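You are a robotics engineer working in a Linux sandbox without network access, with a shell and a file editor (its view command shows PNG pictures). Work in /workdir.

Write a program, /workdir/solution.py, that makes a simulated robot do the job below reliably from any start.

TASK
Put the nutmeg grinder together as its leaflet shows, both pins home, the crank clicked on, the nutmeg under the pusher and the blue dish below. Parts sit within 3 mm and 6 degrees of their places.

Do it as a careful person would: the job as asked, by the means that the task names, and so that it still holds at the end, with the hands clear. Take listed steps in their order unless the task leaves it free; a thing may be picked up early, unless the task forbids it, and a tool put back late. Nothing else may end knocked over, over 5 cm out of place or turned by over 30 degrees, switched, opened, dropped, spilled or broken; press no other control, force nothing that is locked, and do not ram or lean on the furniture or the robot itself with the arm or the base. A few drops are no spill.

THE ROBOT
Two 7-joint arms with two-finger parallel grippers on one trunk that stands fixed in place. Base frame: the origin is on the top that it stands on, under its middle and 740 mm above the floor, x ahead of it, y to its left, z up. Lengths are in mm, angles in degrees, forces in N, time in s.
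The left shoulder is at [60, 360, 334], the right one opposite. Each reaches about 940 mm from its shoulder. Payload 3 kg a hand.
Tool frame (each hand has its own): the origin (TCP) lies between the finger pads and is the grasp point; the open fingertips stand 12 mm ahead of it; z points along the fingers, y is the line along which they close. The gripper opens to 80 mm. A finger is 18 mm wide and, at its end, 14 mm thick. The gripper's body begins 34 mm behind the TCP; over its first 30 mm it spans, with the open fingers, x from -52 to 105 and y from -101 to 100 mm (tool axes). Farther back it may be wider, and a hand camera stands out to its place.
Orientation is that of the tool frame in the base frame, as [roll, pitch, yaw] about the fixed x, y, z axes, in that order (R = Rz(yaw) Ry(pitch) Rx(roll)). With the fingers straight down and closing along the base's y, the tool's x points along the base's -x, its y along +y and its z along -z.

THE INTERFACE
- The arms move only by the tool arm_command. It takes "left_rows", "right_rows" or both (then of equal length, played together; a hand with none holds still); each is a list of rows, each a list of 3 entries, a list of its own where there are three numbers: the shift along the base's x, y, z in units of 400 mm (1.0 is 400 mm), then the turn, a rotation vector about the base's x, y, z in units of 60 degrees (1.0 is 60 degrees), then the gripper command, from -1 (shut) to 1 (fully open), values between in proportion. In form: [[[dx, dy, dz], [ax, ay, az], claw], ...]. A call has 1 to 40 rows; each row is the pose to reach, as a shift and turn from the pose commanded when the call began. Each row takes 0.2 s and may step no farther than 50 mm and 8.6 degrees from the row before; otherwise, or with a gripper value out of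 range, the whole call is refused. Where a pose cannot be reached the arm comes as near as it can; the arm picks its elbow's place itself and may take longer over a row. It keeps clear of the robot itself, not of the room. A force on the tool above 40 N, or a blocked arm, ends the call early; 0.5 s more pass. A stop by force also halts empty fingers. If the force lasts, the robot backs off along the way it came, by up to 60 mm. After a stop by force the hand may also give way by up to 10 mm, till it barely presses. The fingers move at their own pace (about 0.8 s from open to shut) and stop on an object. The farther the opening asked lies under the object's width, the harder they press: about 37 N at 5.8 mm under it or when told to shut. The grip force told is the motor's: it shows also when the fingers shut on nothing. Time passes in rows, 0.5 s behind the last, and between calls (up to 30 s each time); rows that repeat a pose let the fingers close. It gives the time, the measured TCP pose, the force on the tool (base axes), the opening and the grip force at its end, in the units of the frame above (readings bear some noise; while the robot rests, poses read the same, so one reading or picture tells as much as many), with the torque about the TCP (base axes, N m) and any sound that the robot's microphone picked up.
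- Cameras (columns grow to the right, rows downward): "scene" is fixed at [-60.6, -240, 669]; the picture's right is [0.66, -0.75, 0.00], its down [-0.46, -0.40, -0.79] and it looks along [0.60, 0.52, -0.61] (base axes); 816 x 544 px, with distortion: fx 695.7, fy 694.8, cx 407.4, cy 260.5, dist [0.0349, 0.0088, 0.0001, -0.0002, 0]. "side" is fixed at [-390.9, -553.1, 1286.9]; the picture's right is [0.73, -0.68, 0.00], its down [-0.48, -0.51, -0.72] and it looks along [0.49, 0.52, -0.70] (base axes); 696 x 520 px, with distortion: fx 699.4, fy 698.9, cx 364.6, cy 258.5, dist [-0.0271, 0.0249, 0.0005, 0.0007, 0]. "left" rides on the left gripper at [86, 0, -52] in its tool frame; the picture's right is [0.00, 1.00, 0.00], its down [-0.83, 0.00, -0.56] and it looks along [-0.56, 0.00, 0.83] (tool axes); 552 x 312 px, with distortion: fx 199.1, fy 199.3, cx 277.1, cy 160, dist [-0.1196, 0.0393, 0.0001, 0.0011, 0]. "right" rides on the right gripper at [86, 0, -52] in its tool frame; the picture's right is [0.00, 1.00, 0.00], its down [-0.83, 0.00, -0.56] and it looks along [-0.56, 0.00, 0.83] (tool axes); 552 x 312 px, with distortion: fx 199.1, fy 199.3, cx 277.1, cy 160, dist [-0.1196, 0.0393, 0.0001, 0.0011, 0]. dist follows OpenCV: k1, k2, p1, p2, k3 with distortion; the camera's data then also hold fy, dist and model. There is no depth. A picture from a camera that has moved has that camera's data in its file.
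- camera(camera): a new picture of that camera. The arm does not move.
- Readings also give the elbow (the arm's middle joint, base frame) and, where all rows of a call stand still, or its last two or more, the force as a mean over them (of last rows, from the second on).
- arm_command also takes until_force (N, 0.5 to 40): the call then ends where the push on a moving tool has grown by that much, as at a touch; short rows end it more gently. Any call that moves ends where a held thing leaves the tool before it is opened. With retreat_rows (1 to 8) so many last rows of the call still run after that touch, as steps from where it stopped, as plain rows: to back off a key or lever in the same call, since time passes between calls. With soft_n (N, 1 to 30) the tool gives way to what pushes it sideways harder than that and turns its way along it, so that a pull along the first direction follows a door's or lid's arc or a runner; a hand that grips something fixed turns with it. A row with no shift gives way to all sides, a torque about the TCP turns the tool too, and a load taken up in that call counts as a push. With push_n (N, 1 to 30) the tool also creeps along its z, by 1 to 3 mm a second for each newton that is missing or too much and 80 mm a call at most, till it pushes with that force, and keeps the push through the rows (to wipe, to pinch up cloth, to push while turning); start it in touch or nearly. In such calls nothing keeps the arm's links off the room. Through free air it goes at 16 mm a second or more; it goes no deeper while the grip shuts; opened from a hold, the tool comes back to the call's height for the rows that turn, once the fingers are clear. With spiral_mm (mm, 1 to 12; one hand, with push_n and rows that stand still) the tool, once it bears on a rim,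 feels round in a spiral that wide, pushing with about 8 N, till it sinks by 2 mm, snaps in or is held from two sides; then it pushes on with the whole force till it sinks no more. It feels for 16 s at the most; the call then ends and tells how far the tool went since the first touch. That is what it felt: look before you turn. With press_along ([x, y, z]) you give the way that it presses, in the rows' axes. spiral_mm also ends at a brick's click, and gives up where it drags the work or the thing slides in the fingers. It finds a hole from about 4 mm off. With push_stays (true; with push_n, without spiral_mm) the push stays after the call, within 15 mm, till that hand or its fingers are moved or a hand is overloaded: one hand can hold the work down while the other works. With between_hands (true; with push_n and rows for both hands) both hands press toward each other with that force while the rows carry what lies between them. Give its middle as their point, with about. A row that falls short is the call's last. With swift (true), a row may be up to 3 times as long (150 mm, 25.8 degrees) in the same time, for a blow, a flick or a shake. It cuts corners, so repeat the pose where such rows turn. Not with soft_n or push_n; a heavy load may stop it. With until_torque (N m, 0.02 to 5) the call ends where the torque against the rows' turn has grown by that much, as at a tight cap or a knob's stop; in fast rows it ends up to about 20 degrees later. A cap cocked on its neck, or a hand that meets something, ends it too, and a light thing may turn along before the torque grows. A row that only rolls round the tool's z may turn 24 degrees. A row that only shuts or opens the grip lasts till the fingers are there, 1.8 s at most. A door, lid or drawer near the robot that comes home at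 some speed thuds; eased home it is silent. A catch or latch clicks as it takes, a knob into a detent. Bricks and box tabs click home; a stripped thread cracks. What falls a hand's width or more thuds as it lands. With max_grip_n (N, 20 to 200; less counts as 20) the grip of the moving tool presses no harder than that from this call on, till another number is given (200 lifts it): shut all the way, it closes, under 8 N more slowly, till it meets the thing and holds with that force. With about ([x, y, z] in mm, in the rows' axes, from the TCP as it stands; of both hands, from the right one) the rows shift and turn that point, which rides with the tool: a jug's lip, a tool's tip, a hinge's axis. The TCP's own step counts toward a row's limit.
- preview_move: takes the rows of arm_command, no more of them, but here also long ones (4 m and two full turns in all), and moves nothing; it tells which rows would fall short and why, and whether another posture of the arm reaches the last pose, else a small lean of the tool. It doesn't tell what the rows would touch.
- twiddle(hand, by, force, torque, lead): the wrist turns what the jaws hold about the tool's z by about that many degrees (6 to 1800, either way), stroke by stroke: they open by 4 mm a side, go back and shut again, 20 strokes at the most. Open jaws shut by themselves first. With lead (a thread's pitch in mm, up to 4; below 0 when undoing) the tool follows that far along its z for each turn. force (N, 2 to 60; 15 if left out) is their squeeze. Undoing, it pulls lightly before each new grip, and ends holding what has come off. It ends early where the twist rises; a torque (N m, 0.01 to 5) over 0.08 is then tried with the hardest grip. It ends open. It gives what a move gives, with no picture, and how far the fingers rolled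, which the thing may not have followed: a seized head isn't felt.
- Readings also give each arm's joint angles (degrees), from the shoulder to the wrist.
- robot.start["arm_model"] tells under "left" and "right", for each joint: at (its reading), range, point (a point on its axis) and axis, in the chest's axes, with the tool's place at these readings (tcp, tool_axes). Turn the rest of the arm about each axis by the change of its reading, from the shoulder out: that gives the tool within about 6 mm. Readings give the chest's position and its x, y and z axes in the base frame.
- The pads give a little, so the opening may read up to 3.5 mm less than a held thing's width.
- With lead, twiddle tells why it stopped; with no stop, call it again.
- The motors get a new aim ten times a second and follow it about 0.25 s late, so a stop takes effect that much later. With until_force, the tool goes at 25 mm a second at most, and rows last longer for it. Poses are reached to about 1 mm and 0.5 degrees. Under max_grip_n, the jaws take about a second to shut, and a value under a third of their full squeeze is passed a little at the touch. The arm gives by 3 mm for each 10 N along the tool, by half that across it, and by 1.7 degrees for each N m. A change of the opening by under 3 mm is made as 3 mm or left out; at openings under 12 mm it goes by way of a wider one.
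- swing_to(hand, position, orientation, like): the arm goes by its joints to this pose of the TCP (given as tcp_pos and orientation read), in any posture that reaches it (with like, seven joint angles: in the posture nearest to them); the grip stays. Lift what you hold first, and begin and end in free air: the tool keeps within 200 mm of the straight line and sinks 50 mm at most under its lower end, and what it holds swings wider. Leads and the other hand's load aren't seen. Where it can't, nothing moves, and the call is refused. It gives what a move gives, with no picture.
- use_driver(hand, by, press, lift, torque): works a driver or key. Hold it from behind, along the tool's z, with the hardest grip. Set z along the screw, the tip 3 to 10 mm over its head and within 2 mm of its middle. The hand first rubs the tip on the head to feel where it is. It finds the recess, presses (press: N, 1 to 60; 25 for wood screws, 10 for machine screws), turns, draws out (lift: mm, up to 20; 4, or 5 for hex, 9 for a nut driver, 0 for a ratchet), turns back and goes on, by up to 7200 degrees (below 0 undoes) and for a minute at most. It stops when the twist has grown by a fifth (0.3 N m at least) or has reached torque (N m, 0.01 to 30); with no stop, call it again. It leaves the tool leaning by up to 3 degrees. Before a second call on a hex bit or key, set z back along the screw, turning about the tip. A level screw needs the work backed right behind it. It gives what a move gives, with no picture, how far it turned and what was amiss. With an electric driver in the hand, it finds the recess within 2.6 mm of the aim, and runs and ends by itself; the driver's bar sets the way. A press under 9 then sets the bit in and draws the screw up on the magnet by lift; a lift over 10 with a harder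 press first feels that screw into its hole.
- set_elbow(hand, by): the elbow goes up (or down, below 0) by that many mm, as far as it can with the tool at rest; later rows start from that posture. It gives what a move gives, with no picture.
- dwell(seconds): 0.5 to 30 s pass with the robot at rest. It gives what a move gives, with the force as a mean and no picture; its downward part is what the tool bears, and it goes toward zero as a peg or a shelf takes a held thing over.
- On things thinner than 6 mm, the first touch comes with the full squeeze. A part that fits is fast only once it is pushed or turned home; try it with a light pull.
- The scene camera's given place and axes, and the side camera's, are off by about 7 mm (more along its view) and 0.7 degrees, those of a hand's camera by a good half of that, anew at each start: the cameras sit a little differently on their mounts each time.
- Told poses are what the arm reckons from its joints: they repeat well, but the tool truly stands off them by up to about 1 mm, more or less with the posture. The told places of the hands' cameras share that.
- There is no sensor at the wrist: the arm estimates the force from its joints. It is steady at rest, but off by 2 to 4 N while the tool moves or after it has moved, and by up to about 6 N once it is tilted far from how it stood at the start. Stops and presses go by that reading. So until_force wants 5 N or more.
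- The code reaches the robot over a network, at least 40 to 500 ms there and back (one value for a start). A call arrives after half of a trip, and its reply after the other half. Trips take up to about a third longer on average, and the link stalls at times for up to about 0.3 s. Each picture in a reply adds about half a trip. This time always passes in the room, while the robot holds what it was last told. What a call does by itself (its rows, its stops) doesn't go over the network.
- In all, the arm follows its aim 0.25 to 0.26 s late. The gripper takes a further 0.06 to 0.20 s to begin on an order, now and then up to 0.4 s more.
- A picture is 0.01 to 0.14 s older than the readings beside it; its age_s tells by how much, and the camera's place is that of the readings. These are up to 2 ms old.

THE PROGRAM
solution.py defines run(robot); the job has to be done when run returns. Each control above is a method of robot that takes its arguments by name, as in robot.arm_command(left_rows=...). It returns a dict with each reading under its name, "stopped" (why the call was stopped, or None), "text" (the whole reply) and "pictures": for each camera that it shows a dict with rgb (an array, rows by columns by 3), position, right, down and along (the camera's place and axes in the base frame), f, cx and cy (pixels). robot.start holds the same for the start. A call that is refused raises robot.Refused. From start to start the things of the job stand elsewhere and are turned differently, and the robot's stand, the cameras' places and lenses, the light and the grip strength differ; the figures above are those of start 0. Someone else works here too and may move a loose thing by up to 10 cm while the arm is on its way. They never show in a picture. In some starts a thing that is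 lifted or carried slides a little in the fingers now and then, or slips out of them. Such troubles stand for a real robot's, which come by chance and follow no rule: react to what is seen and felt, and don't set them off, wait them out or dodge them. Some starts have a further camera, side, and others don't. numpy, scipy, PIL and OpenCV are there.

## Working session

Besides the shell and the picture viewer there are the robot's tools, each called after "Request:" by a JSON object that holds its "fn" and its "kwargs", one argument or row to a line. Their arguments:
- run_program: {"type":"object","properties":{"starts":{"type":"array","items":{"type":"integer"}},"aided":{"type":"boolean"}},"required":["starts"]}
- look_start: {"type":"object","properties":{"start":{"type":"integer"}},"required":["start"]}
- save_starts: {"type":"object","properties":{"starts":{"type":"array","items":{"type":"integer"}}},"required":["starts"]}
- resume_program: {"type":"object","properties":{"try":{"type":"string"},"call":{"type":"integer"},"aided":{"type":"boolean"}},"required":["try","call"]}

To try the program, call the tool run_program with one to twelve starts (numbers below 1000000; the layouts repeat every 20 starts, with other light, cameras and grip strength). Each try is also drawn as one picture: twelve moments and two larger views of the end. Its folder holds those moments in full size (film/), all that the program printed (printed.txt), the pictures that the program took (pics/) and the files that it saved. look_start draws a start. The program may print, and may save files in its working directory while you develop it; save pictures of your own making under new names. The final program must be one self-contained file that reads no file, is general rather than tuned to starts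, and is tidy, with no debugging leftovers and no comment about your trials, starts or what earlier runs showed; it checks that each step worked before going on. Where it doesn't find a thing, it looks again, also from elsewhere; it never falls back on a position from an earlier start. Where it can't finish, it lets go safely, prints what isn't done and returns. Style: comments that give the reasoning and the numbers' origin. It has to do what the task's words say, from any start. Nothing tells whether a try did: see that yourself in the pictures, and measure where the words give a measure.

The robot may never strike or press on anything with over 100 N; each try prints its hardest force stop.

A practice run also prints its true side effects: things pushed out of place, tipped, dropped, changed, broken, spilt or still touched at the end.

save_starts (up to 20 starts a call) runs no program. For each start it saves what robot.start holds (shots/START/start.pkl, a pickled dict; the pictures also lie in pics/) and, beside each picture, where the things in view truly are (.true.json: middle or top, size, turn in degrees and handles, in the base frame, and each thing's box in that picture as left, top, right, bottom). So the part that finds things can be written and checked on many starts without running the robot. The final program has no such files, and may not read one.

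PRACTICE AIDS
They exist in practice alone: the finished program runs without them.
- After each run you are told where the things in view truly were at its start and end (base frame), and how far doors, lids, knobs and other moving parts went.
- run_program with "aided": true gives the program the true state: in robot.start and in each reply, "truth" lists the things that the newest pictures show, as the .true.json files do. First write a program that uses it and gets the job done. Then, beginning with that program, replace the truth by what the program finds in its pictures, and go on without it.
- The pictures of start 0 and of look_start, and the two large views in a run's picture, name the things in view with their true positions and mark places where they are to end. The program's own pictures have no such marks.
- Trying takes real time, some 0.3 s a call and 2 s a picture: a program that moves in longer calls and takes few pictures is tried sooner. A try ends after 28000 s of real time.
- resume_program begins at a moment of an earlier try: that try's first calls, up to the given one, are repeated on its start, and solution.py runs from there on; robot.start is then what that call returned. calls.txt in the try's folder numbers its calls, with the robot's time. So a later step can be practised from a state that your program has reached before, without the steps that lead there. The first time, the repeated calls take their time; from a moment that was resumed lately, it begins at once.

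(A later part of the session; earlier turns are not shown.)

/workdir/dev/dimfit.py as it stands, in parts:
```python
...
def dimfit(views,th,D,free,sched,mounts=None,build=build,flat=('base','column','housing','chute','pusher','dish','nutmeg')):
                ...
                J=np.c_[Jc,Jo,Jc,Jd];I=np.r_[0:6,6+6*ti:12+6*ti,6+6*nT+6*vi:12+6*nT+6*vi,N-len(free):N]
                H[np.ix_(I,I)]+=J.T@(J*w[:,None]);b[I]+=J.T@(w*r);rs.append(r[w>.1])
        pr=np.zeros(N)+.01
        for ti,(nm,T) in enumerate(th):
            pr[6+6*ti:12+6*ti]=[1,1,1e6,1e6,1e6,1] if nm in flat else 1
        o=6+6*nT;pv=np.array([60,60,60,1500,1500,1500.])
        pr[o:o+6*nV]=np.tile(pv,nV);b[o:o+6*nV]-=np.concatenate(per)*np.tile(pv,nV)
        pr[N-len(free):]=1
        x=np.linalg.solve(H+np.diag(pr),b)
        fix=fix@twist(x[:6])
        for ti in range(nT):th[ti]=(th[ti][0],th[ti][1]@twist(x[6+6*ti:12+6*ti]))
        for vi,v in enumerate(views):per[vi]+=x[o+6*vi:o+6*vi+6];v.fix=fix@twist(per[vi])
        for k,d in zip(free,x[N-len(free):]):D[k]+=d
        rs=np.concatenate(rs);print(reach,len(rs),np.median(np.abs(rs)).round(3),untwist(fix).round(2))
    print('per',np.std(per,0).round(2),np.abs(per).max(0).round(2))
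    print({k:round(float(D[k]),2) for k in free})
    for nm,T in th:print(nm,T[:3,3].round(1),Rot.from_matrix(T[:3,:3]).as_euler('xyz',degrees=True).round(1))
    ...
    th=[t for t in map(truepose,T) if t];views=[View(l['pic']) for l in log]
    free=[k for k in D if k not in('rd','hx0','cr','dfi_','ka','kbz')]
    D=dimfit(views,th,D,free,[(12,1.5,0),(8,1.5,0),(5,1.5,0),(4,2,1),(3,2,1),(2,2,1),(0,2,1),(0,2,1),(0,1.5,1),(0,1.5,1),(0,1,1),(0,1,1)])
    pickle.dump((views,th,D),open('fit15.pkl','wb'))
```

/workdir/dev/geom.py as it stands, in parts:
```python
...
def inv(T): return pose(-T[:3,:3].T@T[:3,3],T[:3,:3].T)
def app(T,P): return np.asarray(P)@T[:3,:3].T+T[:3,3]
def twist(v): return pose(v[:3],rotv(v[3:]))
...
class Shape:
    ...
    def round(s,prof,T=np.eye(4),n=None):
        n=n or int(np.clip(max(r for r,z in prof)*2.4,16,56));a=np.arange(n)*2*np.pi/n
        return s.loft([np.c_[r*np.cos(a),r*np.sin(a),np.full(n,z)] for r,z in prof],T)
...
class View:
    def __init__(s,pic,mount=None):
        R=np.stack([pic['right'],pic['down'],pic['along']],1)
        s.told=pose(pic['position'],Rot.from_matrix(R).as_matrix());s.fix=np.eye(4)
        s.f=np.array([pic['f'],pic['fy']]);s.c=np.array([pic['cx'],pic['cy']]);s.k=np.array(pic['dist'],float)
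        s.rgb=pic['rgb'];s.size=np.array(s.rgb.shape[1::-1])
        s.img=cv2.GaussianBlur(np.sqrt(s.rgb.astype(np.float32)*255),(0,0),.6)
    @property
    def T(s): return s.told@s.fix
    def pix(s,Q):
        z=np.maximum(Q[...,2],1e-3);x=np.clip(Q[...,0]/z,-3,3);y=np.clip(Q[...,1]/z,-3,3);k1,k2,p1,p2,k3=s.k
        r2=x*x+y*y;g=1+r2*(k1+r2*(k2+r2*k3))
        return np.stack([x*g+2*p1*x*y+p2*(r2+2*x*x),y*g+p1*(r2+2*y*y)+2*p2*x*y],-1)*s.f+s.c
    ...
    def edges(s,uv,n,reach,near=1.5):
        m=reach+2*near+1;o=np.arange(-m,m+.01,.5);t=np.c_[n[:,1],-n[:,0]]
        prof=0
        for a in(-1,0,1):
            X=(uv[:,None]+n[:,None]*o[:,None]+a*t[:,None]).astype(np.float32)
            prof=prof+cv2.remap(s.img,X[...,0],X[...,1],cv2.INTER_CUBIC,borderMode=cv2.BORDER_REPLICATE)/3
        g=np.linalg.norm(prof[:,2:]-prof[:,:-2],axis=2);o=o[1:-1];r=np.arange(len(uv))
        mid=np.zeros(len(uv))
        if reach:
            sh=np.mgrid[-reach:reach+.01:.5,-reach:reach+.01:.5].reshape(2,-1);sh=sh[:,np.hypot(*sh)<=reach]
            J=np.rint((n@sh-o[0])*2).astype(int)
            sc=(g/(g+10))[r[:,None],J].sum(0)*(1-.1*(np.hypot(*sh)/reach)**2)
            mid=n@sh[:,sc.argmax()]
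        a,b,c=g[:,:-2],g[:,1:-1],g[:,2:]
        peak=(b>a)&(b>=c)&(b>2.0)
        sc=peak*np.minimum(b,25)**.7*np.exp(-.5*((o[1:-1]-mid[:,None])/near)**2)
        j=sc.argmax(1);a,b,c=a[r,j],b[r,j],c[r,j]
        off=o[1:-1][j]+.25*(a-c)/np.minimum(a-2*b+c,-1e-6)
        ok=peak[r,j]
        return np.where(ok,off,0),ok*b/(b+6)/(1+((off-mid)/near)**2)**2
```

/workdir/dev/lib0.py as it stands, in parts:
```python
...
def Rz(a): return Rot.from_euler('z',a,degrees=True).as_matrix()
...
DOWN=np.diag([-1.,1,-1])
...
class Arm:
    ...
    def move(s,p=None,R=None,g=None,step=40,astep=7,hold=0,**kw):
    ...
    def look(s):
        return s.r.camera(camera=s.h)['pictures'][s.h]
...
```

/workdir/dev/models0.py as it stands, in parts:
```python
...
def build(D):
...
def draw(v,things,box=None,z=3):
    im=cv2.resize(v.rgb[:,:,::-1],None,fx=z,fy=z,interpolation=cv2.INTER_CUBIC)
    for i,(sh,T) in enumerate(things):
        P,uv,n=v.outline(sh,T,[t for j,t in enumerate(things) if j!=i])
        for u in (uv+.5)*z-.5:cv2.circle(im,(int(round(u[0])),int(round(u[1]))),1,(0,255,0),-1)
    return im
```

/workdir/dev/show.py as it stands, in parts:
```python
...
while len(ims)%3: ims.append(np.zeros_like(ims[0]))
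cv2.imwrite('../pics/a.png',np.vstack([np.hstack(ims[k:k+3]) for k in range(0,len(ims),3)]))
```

View /workdir/pics/a.png

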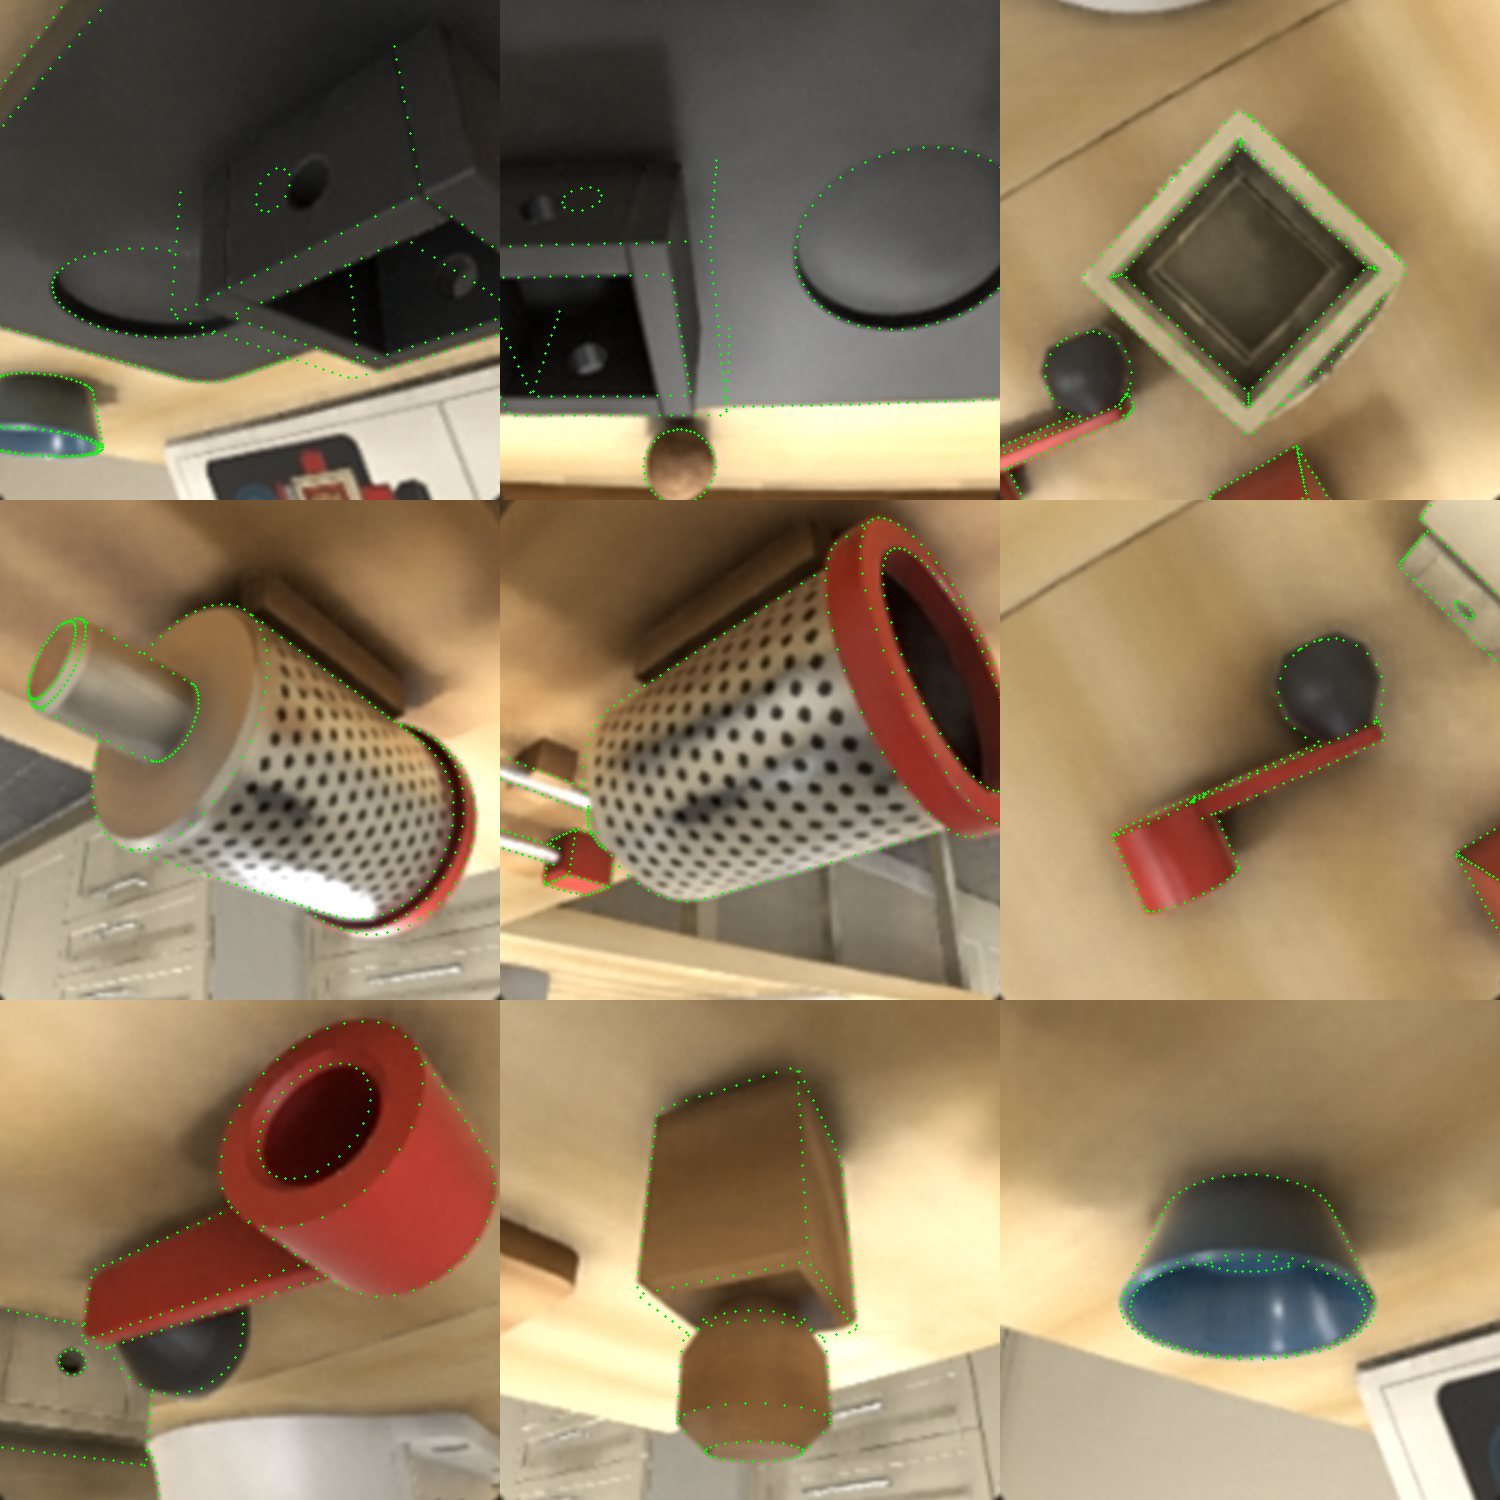

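```bash
cd /workdir/dev; python3 - <<'EOF'
s=open('geom.py').read()
s=s.replace("np.sqrt(s.rgb.astype(np.float32)*255)","s.rgb.astype(np.float32)")
s=s.replace("g=np.linalg.norm(prof[:,2:]-prof[:,:-2],axis=2);o=o[1:-1]","raw=np.linalg.norm(prof[:,2:]-prof[:,:-2],axis=2);g=raw*np.sqrt(100/(prof[:,1:-1].mean(2)+10));o=o[1:-1]")
s=s.replace("a,b,c=g[:,:-2],g[:,1:-1],g[:,2:]\n        peak=(b>a)&(b>=c)&(b>2.0)\n        sc=peak*np.minimum(b,25)","a,b,c=raw[:,:-2],raw[:,1:-1],raw[:,2:];g=g[:,1:-1]\n        peak=(b>a)&(b>=c)&(g>2.0)\n        sc=peak*np.minimum(g,25)")
s=s.replace("ok=peak[r,j]","ok=peak[r,j];b=g[r,j]")
open('geom.py','w').write(s)
s=open('dimfit.py').read()
s=s.replace("        x=np.linalg.solve(H+np.diag(pr),b)","""        Z=np.eye(N);zi=[8+6*ti for ti,(nm,T) in enumerate(th) if nm in flat];Z[zi,zi[0]]=1;pr[zi[0]]=1
        x=Z@np.linalg.solve(Z.T@H@Z+np.diag(pr),Z.T@b)""")
s=s.replace("""    free=[k for k in D if""","""    D.update(sx=-35,rr=23.5,kl=22,kL=63,kb=56,kbr=14,kbz=-13,uh=38,uk0=44,uk1=56,utr=7,hri=23.7,hx1=25,hx0=-29,hax=53,hhz=11,hsh=22)
    for v in views:v.fix=twist([.68,-2.46,9.36,.18,.04,-.18])
    free=[k for k in D if""").replace("('rd','hx0','cr','dfi_','ka','kbz')","('rd','cr')").replace("(12,1.5,0),(8,1.5,0),(5,1.5,0),","(5,1.5,0),(3,1.5,0),")
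open('dimfit.py','w').write(s)
EOF
export OMP_NUM_THREADS=1; time python3 dimfit.py | tail -15; cat > show2.py <<'EOF'
from models0 import *
import pickle,sys
views,th,D=pickle.load(open(sys.argv[1],'rb'))
M=build(D);nm=sys.argv[2];T=[b for a,b in th if a==nm][0];th=[(M[a],b) for a,b in th]
c=M[nm].tri.reshape(-1,3);c=(c.min(0)+c.max(0))/2
L=[]
for i,v in enumerate(views):
    Q=app(inv(v.T)@T,c);uv=v.pix(Q)
    if Q[2]>30 and 40<uv[0]<510 and 35<uv[1]<260:L.append((np.linalg.norm(Q),i,uv,Q[2]))
ims=[]
for d,i,uv,z in sorted(L)[:int(sys.argv[3])]:
    im=draw(views[i],th,z=5);w=min(65*199/z,130)*5
    im=cv2.getRectSubPix(im,(int(2*w),int(2*w)),tuple(map(float,uv*5)));im=cv2.resize(im,(400,400),interpolation=cv2.INTER_AREA);cv2.putText(im,str(i),(5,20),0,.6,(255,0,255),2);ims.append(im)
while len(ims)%4: ims.append(np.zeros_like(ims[0]))
cv2.imwrite('../pics/a.png',np.vstack([np.hstack(ims[k:k+4]) for k in range(0,len(ims),4)]))
EOF
python3 show2.py fit15.pkl housing 12
```

```text
0 27558 0.29 [ 0.7  -2.66  9.53  0.16  0.04 -0.18]
0 27527 0.285 [ 0.7  -2.66  9.53  0.16  0.04 -0.18]
per [0.11 0.11 0.12 0.02 0.02 0.01] [0.24 0.26 0.29 0.04 0.05 0.03]
{'plate': 15.28, 'sx': -33.98, 'so': 21.84, 'si': 15.56, 'st': 38.34, 'rx': 32.07, 'rr': 23.6, 'hz': 28.82, 'hr': 3.37, 'bx': 74.78, 'by': 51.67, 'col': 14.82, 'ch': 78.34, 'chz': 12.57, 'chz2': 66.66, 'hso': 21.91, 'hsh': 22.01, 'hR': 28.07, 'hri': 23.4, 'hax': 52.53, 'hx0': -28.74, 'hx1': 24.71, 'hco': 22.56, 'hci': 18.61, 'ht': 92.26, 'hhz': 10.44, 'hbr': 8.22, 'hcb': 68.0, 'ph': 8.96, 'pr': 2.94, 'pl': 51.1, 'dr': 22.71, 'dfr': 25.25, 'dfi': 20.09, 'dfl': 5.69, 'dl': 64.4, 'dsr': 7.56, 'dL': 87.66, 'co': 17.88, 'ci': 14.5, 'cH': 41.19, 'us': 13.74, 'uh': 36.3, 'ur': 11.45, 'uk0': 44.18, 'uk1': 55.71, 'ut': 59.86, 'utr':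 7.04, 'un': 7.7, 'sR': 28.14, 'sr': 20.73, 'sh': 23.31, 'kR': 14.01, 'kl': 21.96, 'kr': 8.1, 'ka': 4.56, 'kw': 7.6, 'kL': 62.8, 'kb': 55.43, 'kbr': 14.04, 'kbz': -14.7}
base [ 4.451e+02  3.502e+02 -3.000e-01] [-0.  -0.   1.8]
column [ 2.835e+02  4.197e+02 -3.000e-01] [ 0.  -0.  33.7]
pin [383.6 142.7  18.3] [-90.1  -0.1  -1.4]
housing [ 2.146e+02  3.140e+02 -3.000e-01] [   0.     0.  -163.2]
pin [433.6 141.5  18.5] [-90.2  -0.2  -1.5]
drum [553.  168.6  38.2] [ 94.6  89.3 -87. ]
chute [300.  277.8  -0.3] [ -0.  -0. -89.]
nutmeg [ 4.231e+02  2.616e+02 -3.000e-01] [  0.  -0. 125.]
pusher [ 5.727e+02  2.865e+02 -3.000e-01] [-0.  -0.  67.8]
dish [ 6.100e+02  3.902e+02 -3.000e-01] [-0.   0.  75.9]
crank [228.2 192.4  13. ] [89.8 -0.1 83.1]
real	1m3.345s
user	1m3.158s
sys	0m0.134s
```

View /workdir/pics/a.png

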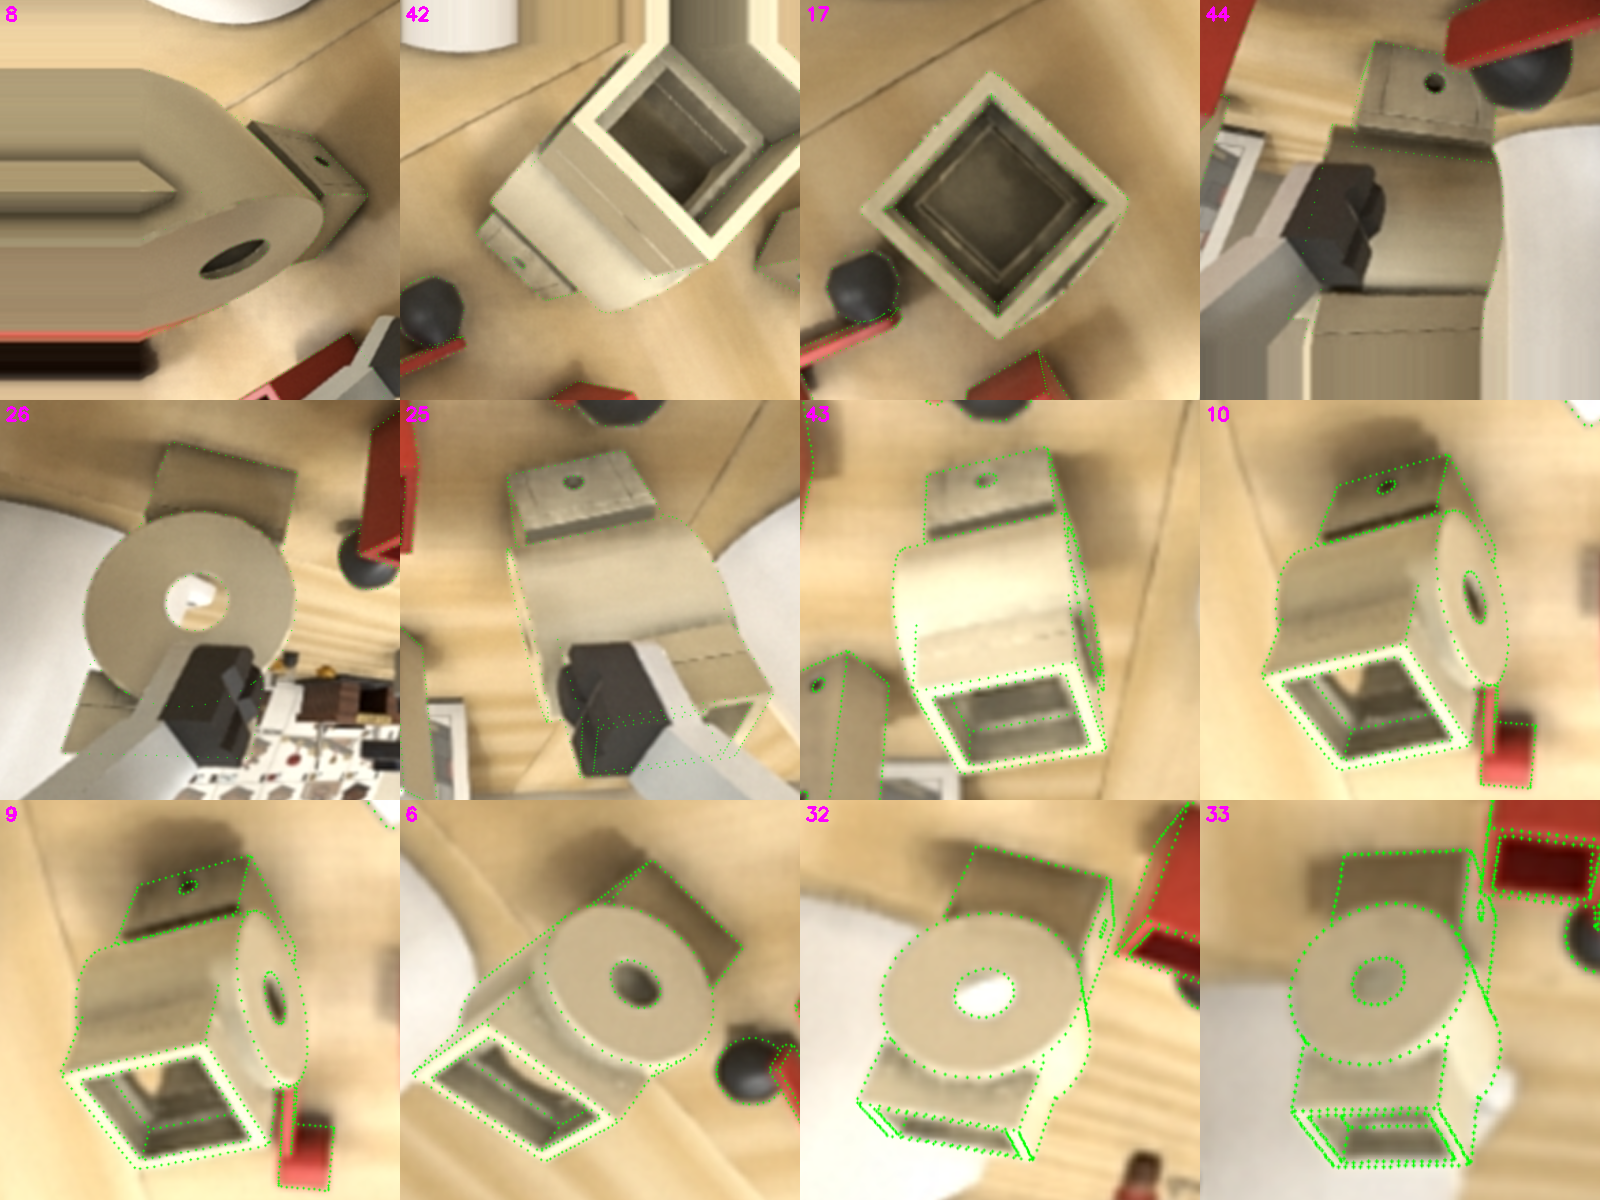

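```bash
cd /workdir
cat dev/lib0.py > solution.py; cat >> solution.py <<'EOF'
def run(robot):
    L=Arm(robot,'left')
    T={t['name']:t for t in robot.start['truth']}
    b=T['iron grinder base'];y=b['yaw'];c=np.array(b['centre'])
    s=c+Rz(y)@[-34,0,0]
    pv=robot.preview_move(left_rows=[[[-0.5,-0.3,-0.5],[0,0,0],1],[[-0.6,-0.3,-0.6],[0,0,1.0],1]]);print(pv)
    R=Rz(y)@DOWN
    L.move([s[0],s[1],200],R);L.move([s[0],s[1],30],R,hold=1)
    r=L.move(g=-1,hold=4);print(r['text'])
    r=L.move(L.p+[0,0,10],step=3,hold=3);print(r['text']);L.look()
    r=L.move(L.p+[0,0,40],step=10,hold=3);print(r['text']);L.look();robot.camera(camera='scene')
    r=L.move([c[0]+10,c[1]-20,L.p[2]],Rz(50)@L.R,hold=3);print(r['text']);L.look()
    r=L.move(L.p-[0,0,50],step=10,hold=3);print(r['text'])
    L.move(g=1,hold=4);L.move(L.p+[0,0,150]);L.look()
    for p,a in(([450,150,200],0),([450,150,200],90),([650,400,200],90),([650,400,200],-60),([250,450,200],-60),([250,200,200],0),([450,350,200],0)):
        r=L.move(p,Rz(a)@DOWN);print(p,a,r['left_joint angles'],r['left_elbow'])
EOF
```

```text
(no output)
```

Request:
{"fn": "run_program", "kwargs": {
  "starts": [12],
  "aided": true
}}

```text
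start 12: the program ran to its end; ended at 39 s after 22 calls; force stops 0; side effects: none; picture: runs/004_start12/film.png
truly, at the start (base frame, mm): iron grinder base middle [445.0, 381.0, 20.0], turned -1.0 degrees; square column middle [573.0, 344.0, 40.0], turned 108.0 degrees; lock pin middle [418.0, 217.0, 19.0], turned 0.0 degrees; grinder housing middle [217.0, 466.0, 47.0], turned 111.0 degrees; lock pin middle [468.0, 217.0, 19.0], turned 0.0 degrees; grating drum middle [543.0, 232.0, 39.0], turned -160.0 degrees; feed chute middle [591.0, 408.0, 21.0], turned 160.0 degrees; round nutmeg middle [579.0, 146.0, 11.0], turned 105.0 degrees; wooden pusher middle [680.0, 349.0, 30.0], turned 17.0 degrees; blue catch dish middle [673.0, 196.0, 12.0], turned 54.0 degrees; red grinder crank middle [267.0, 264.0, 14.0], turned -125.0 degrees; grinder leaflet middle [410.0, 627.0, 133.0], turned -1.0 degrees; drum rest middle [483.0, 232.0, 11.0], turned 0.0 degrees
truly, at the end (base frame, mm): iron grinder base middle [476.0, 387.0, 20.0], turned 49.0 degrees; square column middle [573.0, 344.0, 40.0], turned 108.0 degrees; lock pin middle [418.0, 217.0, 19.0], turned 0.0 degrees; grinder housing middle [217.0, 466.0, 47.0], turned 111.0 degrees; lock pin middle [468.0, 217.0, 19.0], turned 0.0 degrees; grating drum middle [543.0, 232.0, 39.0], turned -160.0 degrees; feed chute middle [591.0, 408.0, 21.0], turned 160.0 degrees; round nutmeg middle [579.0, 146.0, 11.0], turned 105.0 degrees; wooden pusher middle [680.0, 349.0, 30.0], turned 17.0 degrees; blue catch dish middle [673.0, 196.0, 12.0], turned 54.0 degrees; red grinder crank middle [267.0, 264.0, 14.0], turned -125.0 degrees; grinder leaflet middle [412.0, 630.0, 133.0], turned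 0.0 degrees; drum rest middle [483.0, 232.0, 11.0], turned 0.0 degrees
pper_force: 33.2
left_joint angles: [-9.9, 17.3, 6.3, 154.8, -15.9, 8.0, 60.6]
left_elbow: [231.0, 381.0, 610.9]
right_tcp_pos: [558.1, 44.5, 313.6]
right_orientation: [180.0, 0.0, 180.0]
right_ft_force: [1.3, 0.5, 1.4]
right_mean force: [1.23, 0.58, 1.47]
right_moment: [0.0, 0.16, 0.05]
right_width: 80.0
right_gripper_force: 0.0
right_joint angles: [35.4, 17.1, 4.2, 98.5, -1.3, 64.4, 40.0]
right_elbow: [196.1, -256.1, 611.9]
left joints allow a turn about the tool's z of: [310.0, -120.0]
chest position: [-0.1, -0.1, 334.1]
chest axes: [[1.0, 0.0, 0.0], [0.0, 1.0, 0.0], [0.0, 0.0, 1.0]]
  off 7.310266752998826 time: 17.6
left_tcp_pos: [453.8, 361.4, 37.2]
left_orientation: [-179.7, 0.2, -131.3]
left_ft_force: [-1.3, 3.5, 0.6]
left_mean force: [-1.38, 2.99, -0.65]
left_moment: [-0.25, -0.06, 0.1]
left_width: 80.0
left_gripper_force: 0.0
left_joint angles: [-11.0, 17.1, 7.3, 155.0, -15.2, 8.0, 59.7]
left_el
[450, 150, 200] 0 [1.8, -6.2, 27.0, 146.9, 4.4, 38.8, 25.3] [97.8, 320.9, 656.1]
[450, 150, 200] 90 [-3.9, -6.6, 32.7, 147.2, 5.6, 38.3, 114.3] [95.1, 318.1, 656.0]
[650, 400, 200] 90 [-22.2, 17.5, 19.2, 117.2, -7.8, 46.5, 91.6] [227.0, 398.8, 612.0]
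[650, 400, 200] -60 [-41.4, 21.2, 39.4, 116.6, -18.3, 48.2, -51.3] [224.7, 436.0, 605.9]
  off 38.49129771779591 time: 36.5
left_tcp_pos: [288.3, 446.3, 201.0]
left_orientation: [180.0, 0.0, 120.1]
left_ft_force: [-1.5, 0.6, -0.9]
left_moment: [-0.13, -0.17, 0.28]
left_width: 80.0
left_gripper_force: 0.1
left_joint angles: [-77.5, -98.7, 71.2, 173.8, 72.2, 100.7, -131.5]
left_elbow: [67.9, 34.0, 312.0]
left ha
[250, 450, 200] -60 [-77.5, -98.7, 71.2, 173.8, 72.2, 100.7, -131.5] [67.9, 34.0, 312.0]
  off 240.98275871937395 time: 37.3
left_tcp_pos: [289.6, 437.7, 201.8]
left_orientation: [-179.4, 0.0, 122.3]
left_ft_force: [-0.3, 0.7, -1.5]
left_moment: [-0.13, 0.03, 0.12]
left_width: 80.0
left_gripper_force: 0.1
left_joint angles: [-75.9, -99.0, 71.0, 173.6, 71.7, 101.5, -127.6]
left_elbow: [59.0, 34.0, 311.0]
left ha
[250, 200, 200] 0 [-75.9, -99.0, 71.0, 173.6, 71.7, 101.5, -127.6] [59.0, 34.0, 311.0]
  off 240.9671139388112 time: 39.3
left_tcp_pos: [489.5, 587.7, 201.9]
left_orientation: [-179.2, 0.0, 122.2]
left_ft_force: [-1.8, -2.0, -0.4]
left_moment: [0.3, -0.12, 0.07]
left_width: 80.0
left_gripper_force: 0.1
left_joint angles: [-123.0, -71.7, 84.6, 132.0, 72.2, 82.3, -132.3]
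left_elbow: [290.9, 155.0, 441.0]
right
[450, 350, 200] 0 [-123.0, -71.7, 84.6, 132.0, 72.2, 82.3, -132.3] [290.9, 155.0, 441.0]
```

```bash
cd /workdir; head -c 1500 runs/004_start12/printed.txt; echo; grep -E "^(time|left_(tcp|orient|mean|moment|width|gripper)|stopped|sound|left ha)" runs/004_start12/printed.txt | head -60 | cut -c1-300
```

```text
{'stopped': None, 'text': 'left hand would fall short: row 1, 2 (row 1: joint 2, 4 at its end (1 is at the shoulder); short by 130.0 mm and 0.0 degrees; no clear posture reaches the last pose from here)', 'left hand would fall short': 'row 1, 2 (row 1: joint 2, 4 at its end (1 is at the shoulder); short by 130.0 mm and 0.0 degrees; no clear posture reaches the last pose from here)', 'truth': [{'name': 'iron grinder base', 'centre': [445.0, 381.0, 20.0], 'size': [150.0, 104.0, 39.0], 'yaw': -1.0, 'tilt': 0, 'foot_top_z': [0.0, 39.0]}, {'name': 'square column', 'centre': [573.0, 344.0, 40.0], 'size': [30.0, 30.0, 80.0], 'yaw': 108.0, 'tilt': 0, 'foot_top_z': [0.0, 80.0]}, {'name': 'lock pin', 'centre': [418.0, 217.0, 19.0], 'size': [18.0, 18.0, 71.0], 'yaw': 0.0, 'tilt': 90, 'foot_top_z': [10.0, 28.0]}, {'name': 'grinder housing', 'centre': [217.0, 466.0, 47.0], 'size': [54.0, 56.0, 93.0], 'yaw': 111.0, 'tilt': 0, 'foot_top_z': [0.0, 93.0]}, {'name': 'lock pin', 'centre': [468.0, 217.0, 19.0], 'size': [18.0, 18.0, 71.0], 'yaw': 0.0, 'tilt': 90, 'foot_top_z': [10.0, 28.0]}, {'name': 'grating drum', 'centre': [543.0, 232.0, 39.0], 'size': [51.0, 51.0, 88.0], 'yaw': -160.0, 'tilt': 90, 'foot_top_z': [13.0, 64.0]}, {'name': 'feed chute', 'centre': [591.0, 408.0, 21.0], 'size': [36.0, 36.0, 42.0], 'yaw': 160.0, 'tilt': 0, 'foot_top_z': [0.0, 42.0]}, {'name': 'round nutmeg', 'centre': [579.0, 146.0, 11.0], 'size': [22.0, 22.0, 22.0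], 'yaw': 105.0, 'tilt': 0, 'foot_top_z': [0.0, 22.0]
time: 5.6
left_tcp_pos: [410.3, 381.8, 30.3]
left_orientation: [-180.0, 0.1, 178.9]
left_mean force: [-0.59, 0.84, -1.3]
left_moment: [-0.47, -0.34, -0.03]
left_width: 44.1
left_gripper_force: 33.7
left_tcp_pos: [410.8, 382.0, 36.4]
left_orientation: [-180.0, -0.2, 179.0]
left_mean force: [-1.79, 1.24, -15.6]
left_moment: [-0.26, -0.02, 0.19]
left_width: 44.1
left_gripper_force: 33.8
time: 7.5
left_tcp_pos: [410.8, 382.0, 36.4]
left_orientation: [-180.0, -0.2, 179.0]
left_mean force: [-1.79, 1.24, -15.6]
left_moment: [-0.26, -0.02, 0.19]
left_width: 44.1
left_gripper_force: 33.8
time: 9.6
left_tcp_pos: [410.3, 381.9, 80.6]
left_orientation: [-179.9, -0.5, 179.1]
left_mean force: [-1.66, 1.53, -18.1]
left_moment: [-0.19, 0.3, 0.21]
left_width: 43.9
left_gripper_force: 33.6
time: 12.5
left_tcp_pos: [454.6, 361.0, 81.1]
left_orientation: [-179.8, 0.0, -131.5]
left_mean force: [-1.41, 1.03, -16.24]
left_moment: [0.03, 0.17, 0.06]
left_width: 44.1
left_gripper_force: 34.2
left_tcp_pos: [454.5, 361.4, 36.1]
left_orientation: [180.0, 0.5, -131.2]
left_mean force: [-6.1, -2.3, -0.75]
left_moment: [0.63, 0.4, 0.43]
left_width: 44.1
left_gripper_force: 33.2
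time: 14.8
left_tcp_pos: [454.5, 361.4, 36.1]
left_orientation: [180.0, 0.5, -131.2]
left_mean force: [-6.1, -2.3, -0.75]
left_moment: [0.63, 0.4, 0.43]
left_width: 44.1
left_gripper_force: 33.2
left_tcp_pos: [453.8, 361.4, 37.2]
left_orientation: [-179.7, 0.2, -131.3]
left_mean force: [-1.38, 2.99, -0.65]
left_moment: [-0.25, -0.06, 0.1]
left_width: 80.0
left_gripper_force: 0.0
left_tcp_pos: [288.3, 446.3, 201.0]
left_orientation: [180.0, 0.0, 120.1]
left_moment: [-0.13, -0.17, 0.28]
left_width: 80.0
left_gripper_force: 0.1
left ha
left_tcp_pos: [289.6, 437.7, 201.8]
```

View /workdir/runs/004_start12/film.png

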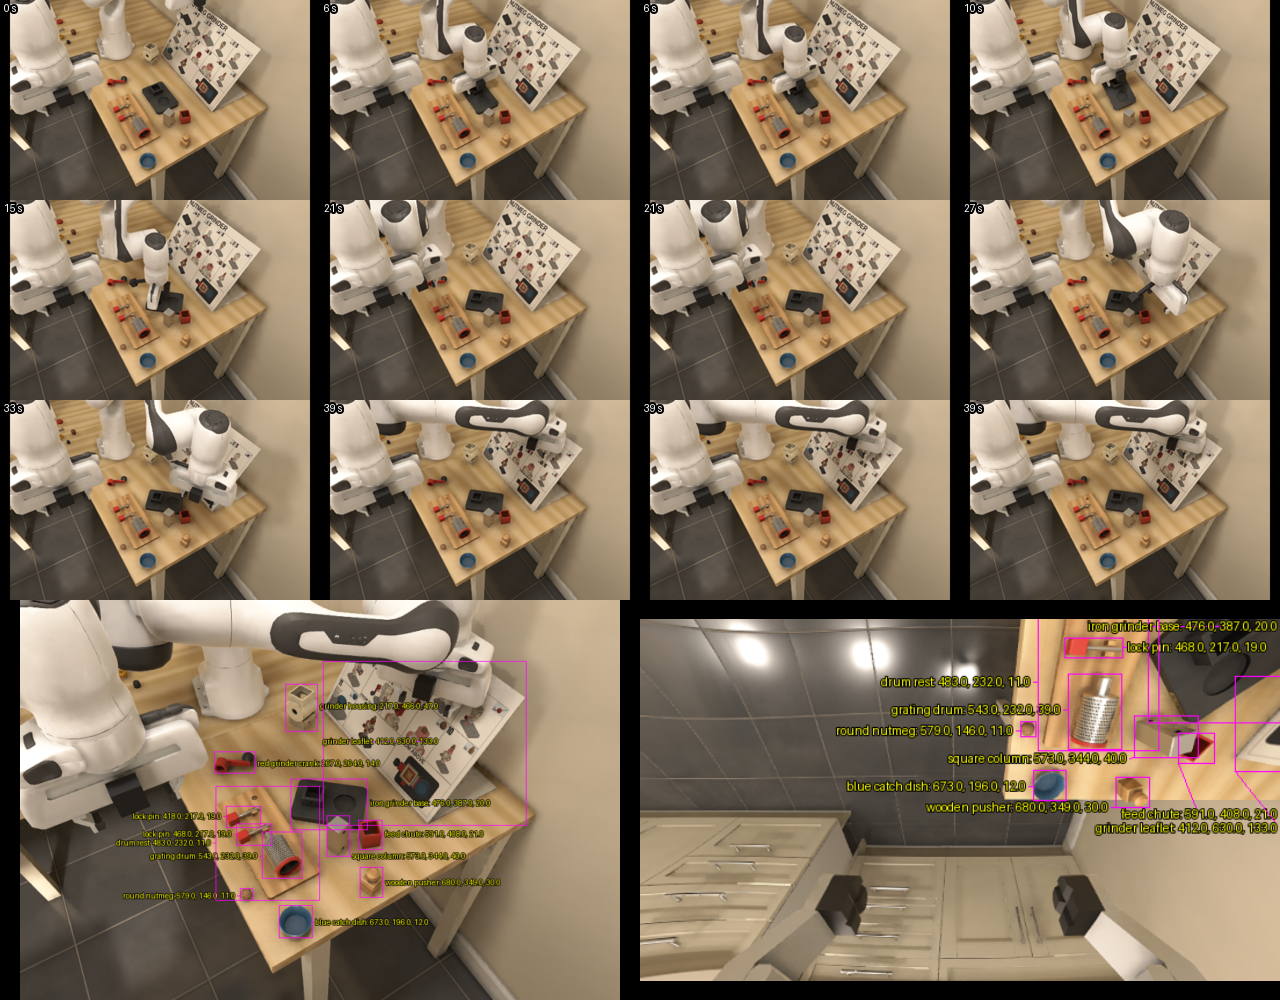

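```bash
cd /workdir
mkdir -p src; cat > src/a_geom.py <<'EOF'
"""Assembles the nutmeg grinder as its leaflet shows."""
import numpy as np
import cv2
from scipy.spatial.transform import Rotation

# ---------------------------------------------------------------------------
# Poses: 4x4 matrices, in mm and degrees
# ---------------------------------------------------------------------------


def unit(v):
    v = np.asarray(v, float)
    return v / (np.linalg.norm(v, axis=-1, keepdims=True) + 1e-12)


def pose(p=(0, 0, 0), R=None):
    T = np.eye(4)
    T[:3, 3] = p
    if R is not None:
        T[:3, :3] = R
    return T


def twist(v):
    """The pose of a shift (first three numbers) and a rotation vector (last three)."""
    return pose(v[:3], Rotation.from_rotvec(np.array(v[3:], float), degrees=True).as_matrix())


def untwist(T):
    return np.r_[T[:3, 3], Rotation.from_matrix(T[:3, :3]).as_rotvec(degrees=True)]


def turn(axis, angle):
    """Turns about the x, y or z axis (0, 1, 2); an array of angles gives a stack of poses."""
    a = np.radians(angle)
    T = np.zeros(np.shape(a) + (4, 4)) + np.eye(4)
    i, j = (axis + 1) % 3, (axis + 2) % 3
    T[..., i, i] = T[..., j, j] = np.cos(a)
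    T[..., j, i], T[..., i, j] = np.sin(a), -np.sin(a)
    return T


def RX(a):
    return turn(0, a)


def RY(a):
    return turn(1, a)


def RZ(a):
    return turn(2, a)


def TR(x, y, z):
    return pose((x, y, z))


def inv(T):
    return pose(-T[:3, :3].T @ T[:3, 3], T[:3, :3].T)


def apply(T, P):
    return np.asarray(P) @ T[:3, :3].T + T[:3, 3]


def shifted(T, v):
    return pose(v) @ T


def yaw_of(T):
    return np.degrees(np.arctan2(T[1, 0], T[0, 0]))


def wrap(a, period=360):
    return (a + period / 2) % period - period / 2


def gap(A, B):
    """How far apart two poses are, in mm and in degrees."""
    d = untwist(inv(A) @ B)
    return np.linalg.norm(d[:3]), np.linalg.norm(d[3:])


def line(A, B, step=20.0, angle=5.0):
    """Poses on the straight way from A (left out) to B."""
    mm, deg = gap(A, B)
    n = max(1, int(np.ceil(max(mm / step, deg / angle))))
    spin = untwist(inv(A) @ B) * [0, 0, 0, 1, 1, 1]
    return [shifted(A @ twist(spin * k / n), (B[:3, 3] - A[:3, 3]) * k / n) for k in range(1, n + 1)]


EYE4 = np.eye(4)
UP = np.array([0, 0, 1.0])
DOWN = RY(180)      # the tool with its fingers down, closing along y, the camera on the -x side
EOF
cat > src/c_kin.py <<'EOF'


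# ---------------------------------------------------------------------------
# Arm kinematics
# ---------------------------------------------------------------------------

# Link lengths as robot.start["arm_model"] gives them: shoulder to elbow, the elbow's offset, elbow to
# wrist, the wrist's offset, and from there to the TCP.
UPPER, CRANKED, FORE, WRIST, TOOL = 316.0, 82.5, 384.0, 88.0, 207.0
LINK_A, LINK_B = np.hypot(UPPER, CRANKED), np.hypot(FORE, CRANKED)


class Chain:
    """One arm's joints. Poses are planned with joint 3 at zero, which is the posture with the elbow on top."""

    def __init__(self, start, hand):
        model = start["arm_model"][hand]
        self.shoulder = np.array(start["chest position"]) + model["point"][0]
        self.limits = np.array(model["range"], float)
        # The two arms are mirror images: their rolling joints count the opposite way.
        self.sign = float(np.sign(model["axis"][0][2]))

    def frames(self, q):
        """Frames of elbow, wrist (before and after its bend) and tool for a stack of joint readings."""
        q = np.asarray(q, float)
        s = self.sign
        elbow = (pose(self.shoulder) @ RZ(s * q[..., 0]) @ RY(q[..., 1]) @ RZ(s * q[..., 2])
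                 @ TR(CRANKED, 0, UPPER))
        fore = elbow @ RY(q[..., 3]) @ TR(-CRANKED, 0, FORE) @ RZ(s * q[..., 4])
        wrist = fore @ RY(q[..., 5])
        tool = wrist @ TR(-WRIST, 0, TOOL) @ RZ(s * q[..., 6])
        return elbow, fore, wrist, tool

    def solve(self, T):
        """Joint readings for a stack of tool poses, and the degrees left to the nearest joint's end.

        Joint 7 is swept: each value fixes the wrist point, and so the forearm. Where the wrist's
        bending axis stands square to that forearm, the chain closes."""
        T = np.asarray(T, float).reshape(-1, 4, 4)
        sweep = np.linspace(*self.limits[6], 42)
        miss = self._close(T[:, None], sweep[None])[1]
        i, j = np.nonzero(miss[:, :-1] * miss[:, 1:] <= 0)
        q7 = sweep[j] + (sweep[1] - sweep[0]) * miss[i, j] / (miss[i, j] - miss[i, j + 1] + 1e-12)
        q = self._close(T[i], q7)[0]
        room = np.nan_to_num(self.room(q), nan=-99.0)
        # Of several solutions, the one with the forearm rolled least is the one the arm comes to by itself.
        rank = np.minimum(room, 0) * 100 - np.abs(q[:, 4])
        best, left = np.zeros((len(T), 7)), np.full(len(T), -99.0)
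        order = np.argsort(np.nan_to_num(rank, nan=-1e9))
        best[i[order]], left[i[order]] = q[order], room[order]
        return best, left

    def room(self, q):
        room = np.minimum(q - self.limits[:, 0], self.limits[:, 1] - q)
        # The elbow is straight at 27 degrees (its two offsets), which ends the reach before its limit does.
        return np.minimum(room.min(-1), q[..., 3] - 35)

    def _close(self, T, q7):
        a = np.radians(self.sign * q7)[..., None]
        z = T[..., :3, 2] + 0 * a
        x = T[..., :3, 0] * np.cos(a) - T[..., :3, 1] * np.sin(a)
        y = np.cross(z, x)
        w = T[..., :3, 3] - TOOL * z + WRIST * x - self.shoulder
        d = np.linalg.norm(w, axis=-1)
        with np.errstate(invalid="ignore"):
            lift = np.arccos((d * d + LINK_A ** 2 - LINK_B ** 2) / (2 * d * LINK_A))
            bend = np.arccos((d * d - LINK_A ** 2 - LINK_B ** 2) / (2 * LINK_A * LINK_B))
        q1 = np.arctan2(w[..., 1], w[..., 0])
        q2 = np.arccos(w[..., 2] / d) - lift - np.arctan2(CRANKED, UPPER)
        q4 = bend + np.arctan2(CRANKED, UPPER) + np.arctan2(CRANKED, FORE)
        fore = np.stack([np.sin(q2 + q4) * np.cos(q1), np.sin(q2 + q4) * np.sin(q1), np.cos(q2 + q4)], -1)
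        side = np.stack([-np.sin(q1), np.cos(q1), 0 * q1], -1)
        q5 = np.arctan2((np.cross(side, y) * fore).sum(-1), (side * y).sum(-1))
        q6 = np.arctan2((np.cross(fore, z) * y).sum(-1), (fore * z).sum(-1))
        s = self.sign
        q = np.degrees(np.stack([s * q1, q2, 0 * q1, q4, s * q5, q6, 0 * q1], -1))
        q[..., 6] = q7
        return q, (fore * y).sum(-1)
EOF
cat > dev/build.py <<'EOF'
import sys,glob,os
os.chdir('/workdir')
parts=sorted(glob.glob('src/*.py'))
extra=sys.argv[1:]
s=''.join(open(p).read() for p in parts)
open('dev/core.py','w').write(s)
open('solution.py','w').write(s+''.join('\n\n'+open(e).read() for e in extra))
EOF
python3 dev/build.py; cd dev; cat > t2.py <<'EOF'
from core import *
import pickle
s=pickle.load(open('../shots/0/start.pkl','rb'))
for h in('left','right'):
    c=Chain(s,h);q=s[h+'_joint angles'];F=c.frames(q);print(F[3].round(2),F[0][:3,3],s[h+'_tcp_pos'],s[h+'_elbow']);print(c.solve(F[3]),q)
T,log=pickle.load(open('../runs/003_start15/survey.pkl','rb'))
c=Chain(s,'left')
E=[gap(c.frames(l['q'])[3],pose(l['p'],l['R'])) for l in log];print(np.max(E,0))
P=np.array([pose(l['p'],l['R']) for l in log]);q,m=c.solve(P);print(m.round(),np.max([gap(a,b) for a,b,k in zip(c.frames(q)[3],P,m) if k>-50],0))
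EOF
python3 t2.py
```

```text
[[ -1.     0.    -0.   432.18]
 [  0.     1.     0.   538.56]
 [  0.     0.    -1.   350.66]
 [  0.     0.     0.     1.  ]] [ 10.92721591 334.02700579 655.85294777] [432.3, 538.9, 350.1] [11.1, 333.8, 655.8]
(array([[-2.56177275e+01, -2.43968885e+01,  0.00000000e+00,
         1.41000303e+02, -1.38283255e-02,  6.33987261e+01,
        -2.56555364e+01]]), array([32.99969658])) [-26.6, -24.4, 0.9, 141.0, 0.4, 63.4, -26.0]
[[ -1.    -0.    -0.   485.27]
 [ -0.     1.    -0.     5.57]
 [  0.    -0.    -1.   258.12]
 [  0.     0.     0.     1.  ]] [ 153.32082545 -284.24676192  637.63834786] [485.5, 5.9, 258.4] [153.0, -284.1, 638.0]
(array([[ 4.06824039e+01,  6.96708726e+00,  0.00000000e+00,
         1.21201354e+02, -3.68220541e-02,  5.18950117e+01,
         4.06931145e+01]]), array([52.79864615])) [35.2, 7.0, 5.6, 121.2, -0.9, 51.9, 41.3]
[1.11923385 0.16780078]
[ 44.  14.   8.   9.   8.  17.  21.  18.  13.  -6.  -6.  17.   1.   1.
  17.  24.  16.   4.  22.   7.  19.  16.  45.  21.  -2.  -4.   7.  -5.
  41.   1.  40.  41.  54.  46.  53.  48.   5.  20.  46.  48.  61.  26.
  14. -10.   3.] [0.08513001 0.03584316]
```

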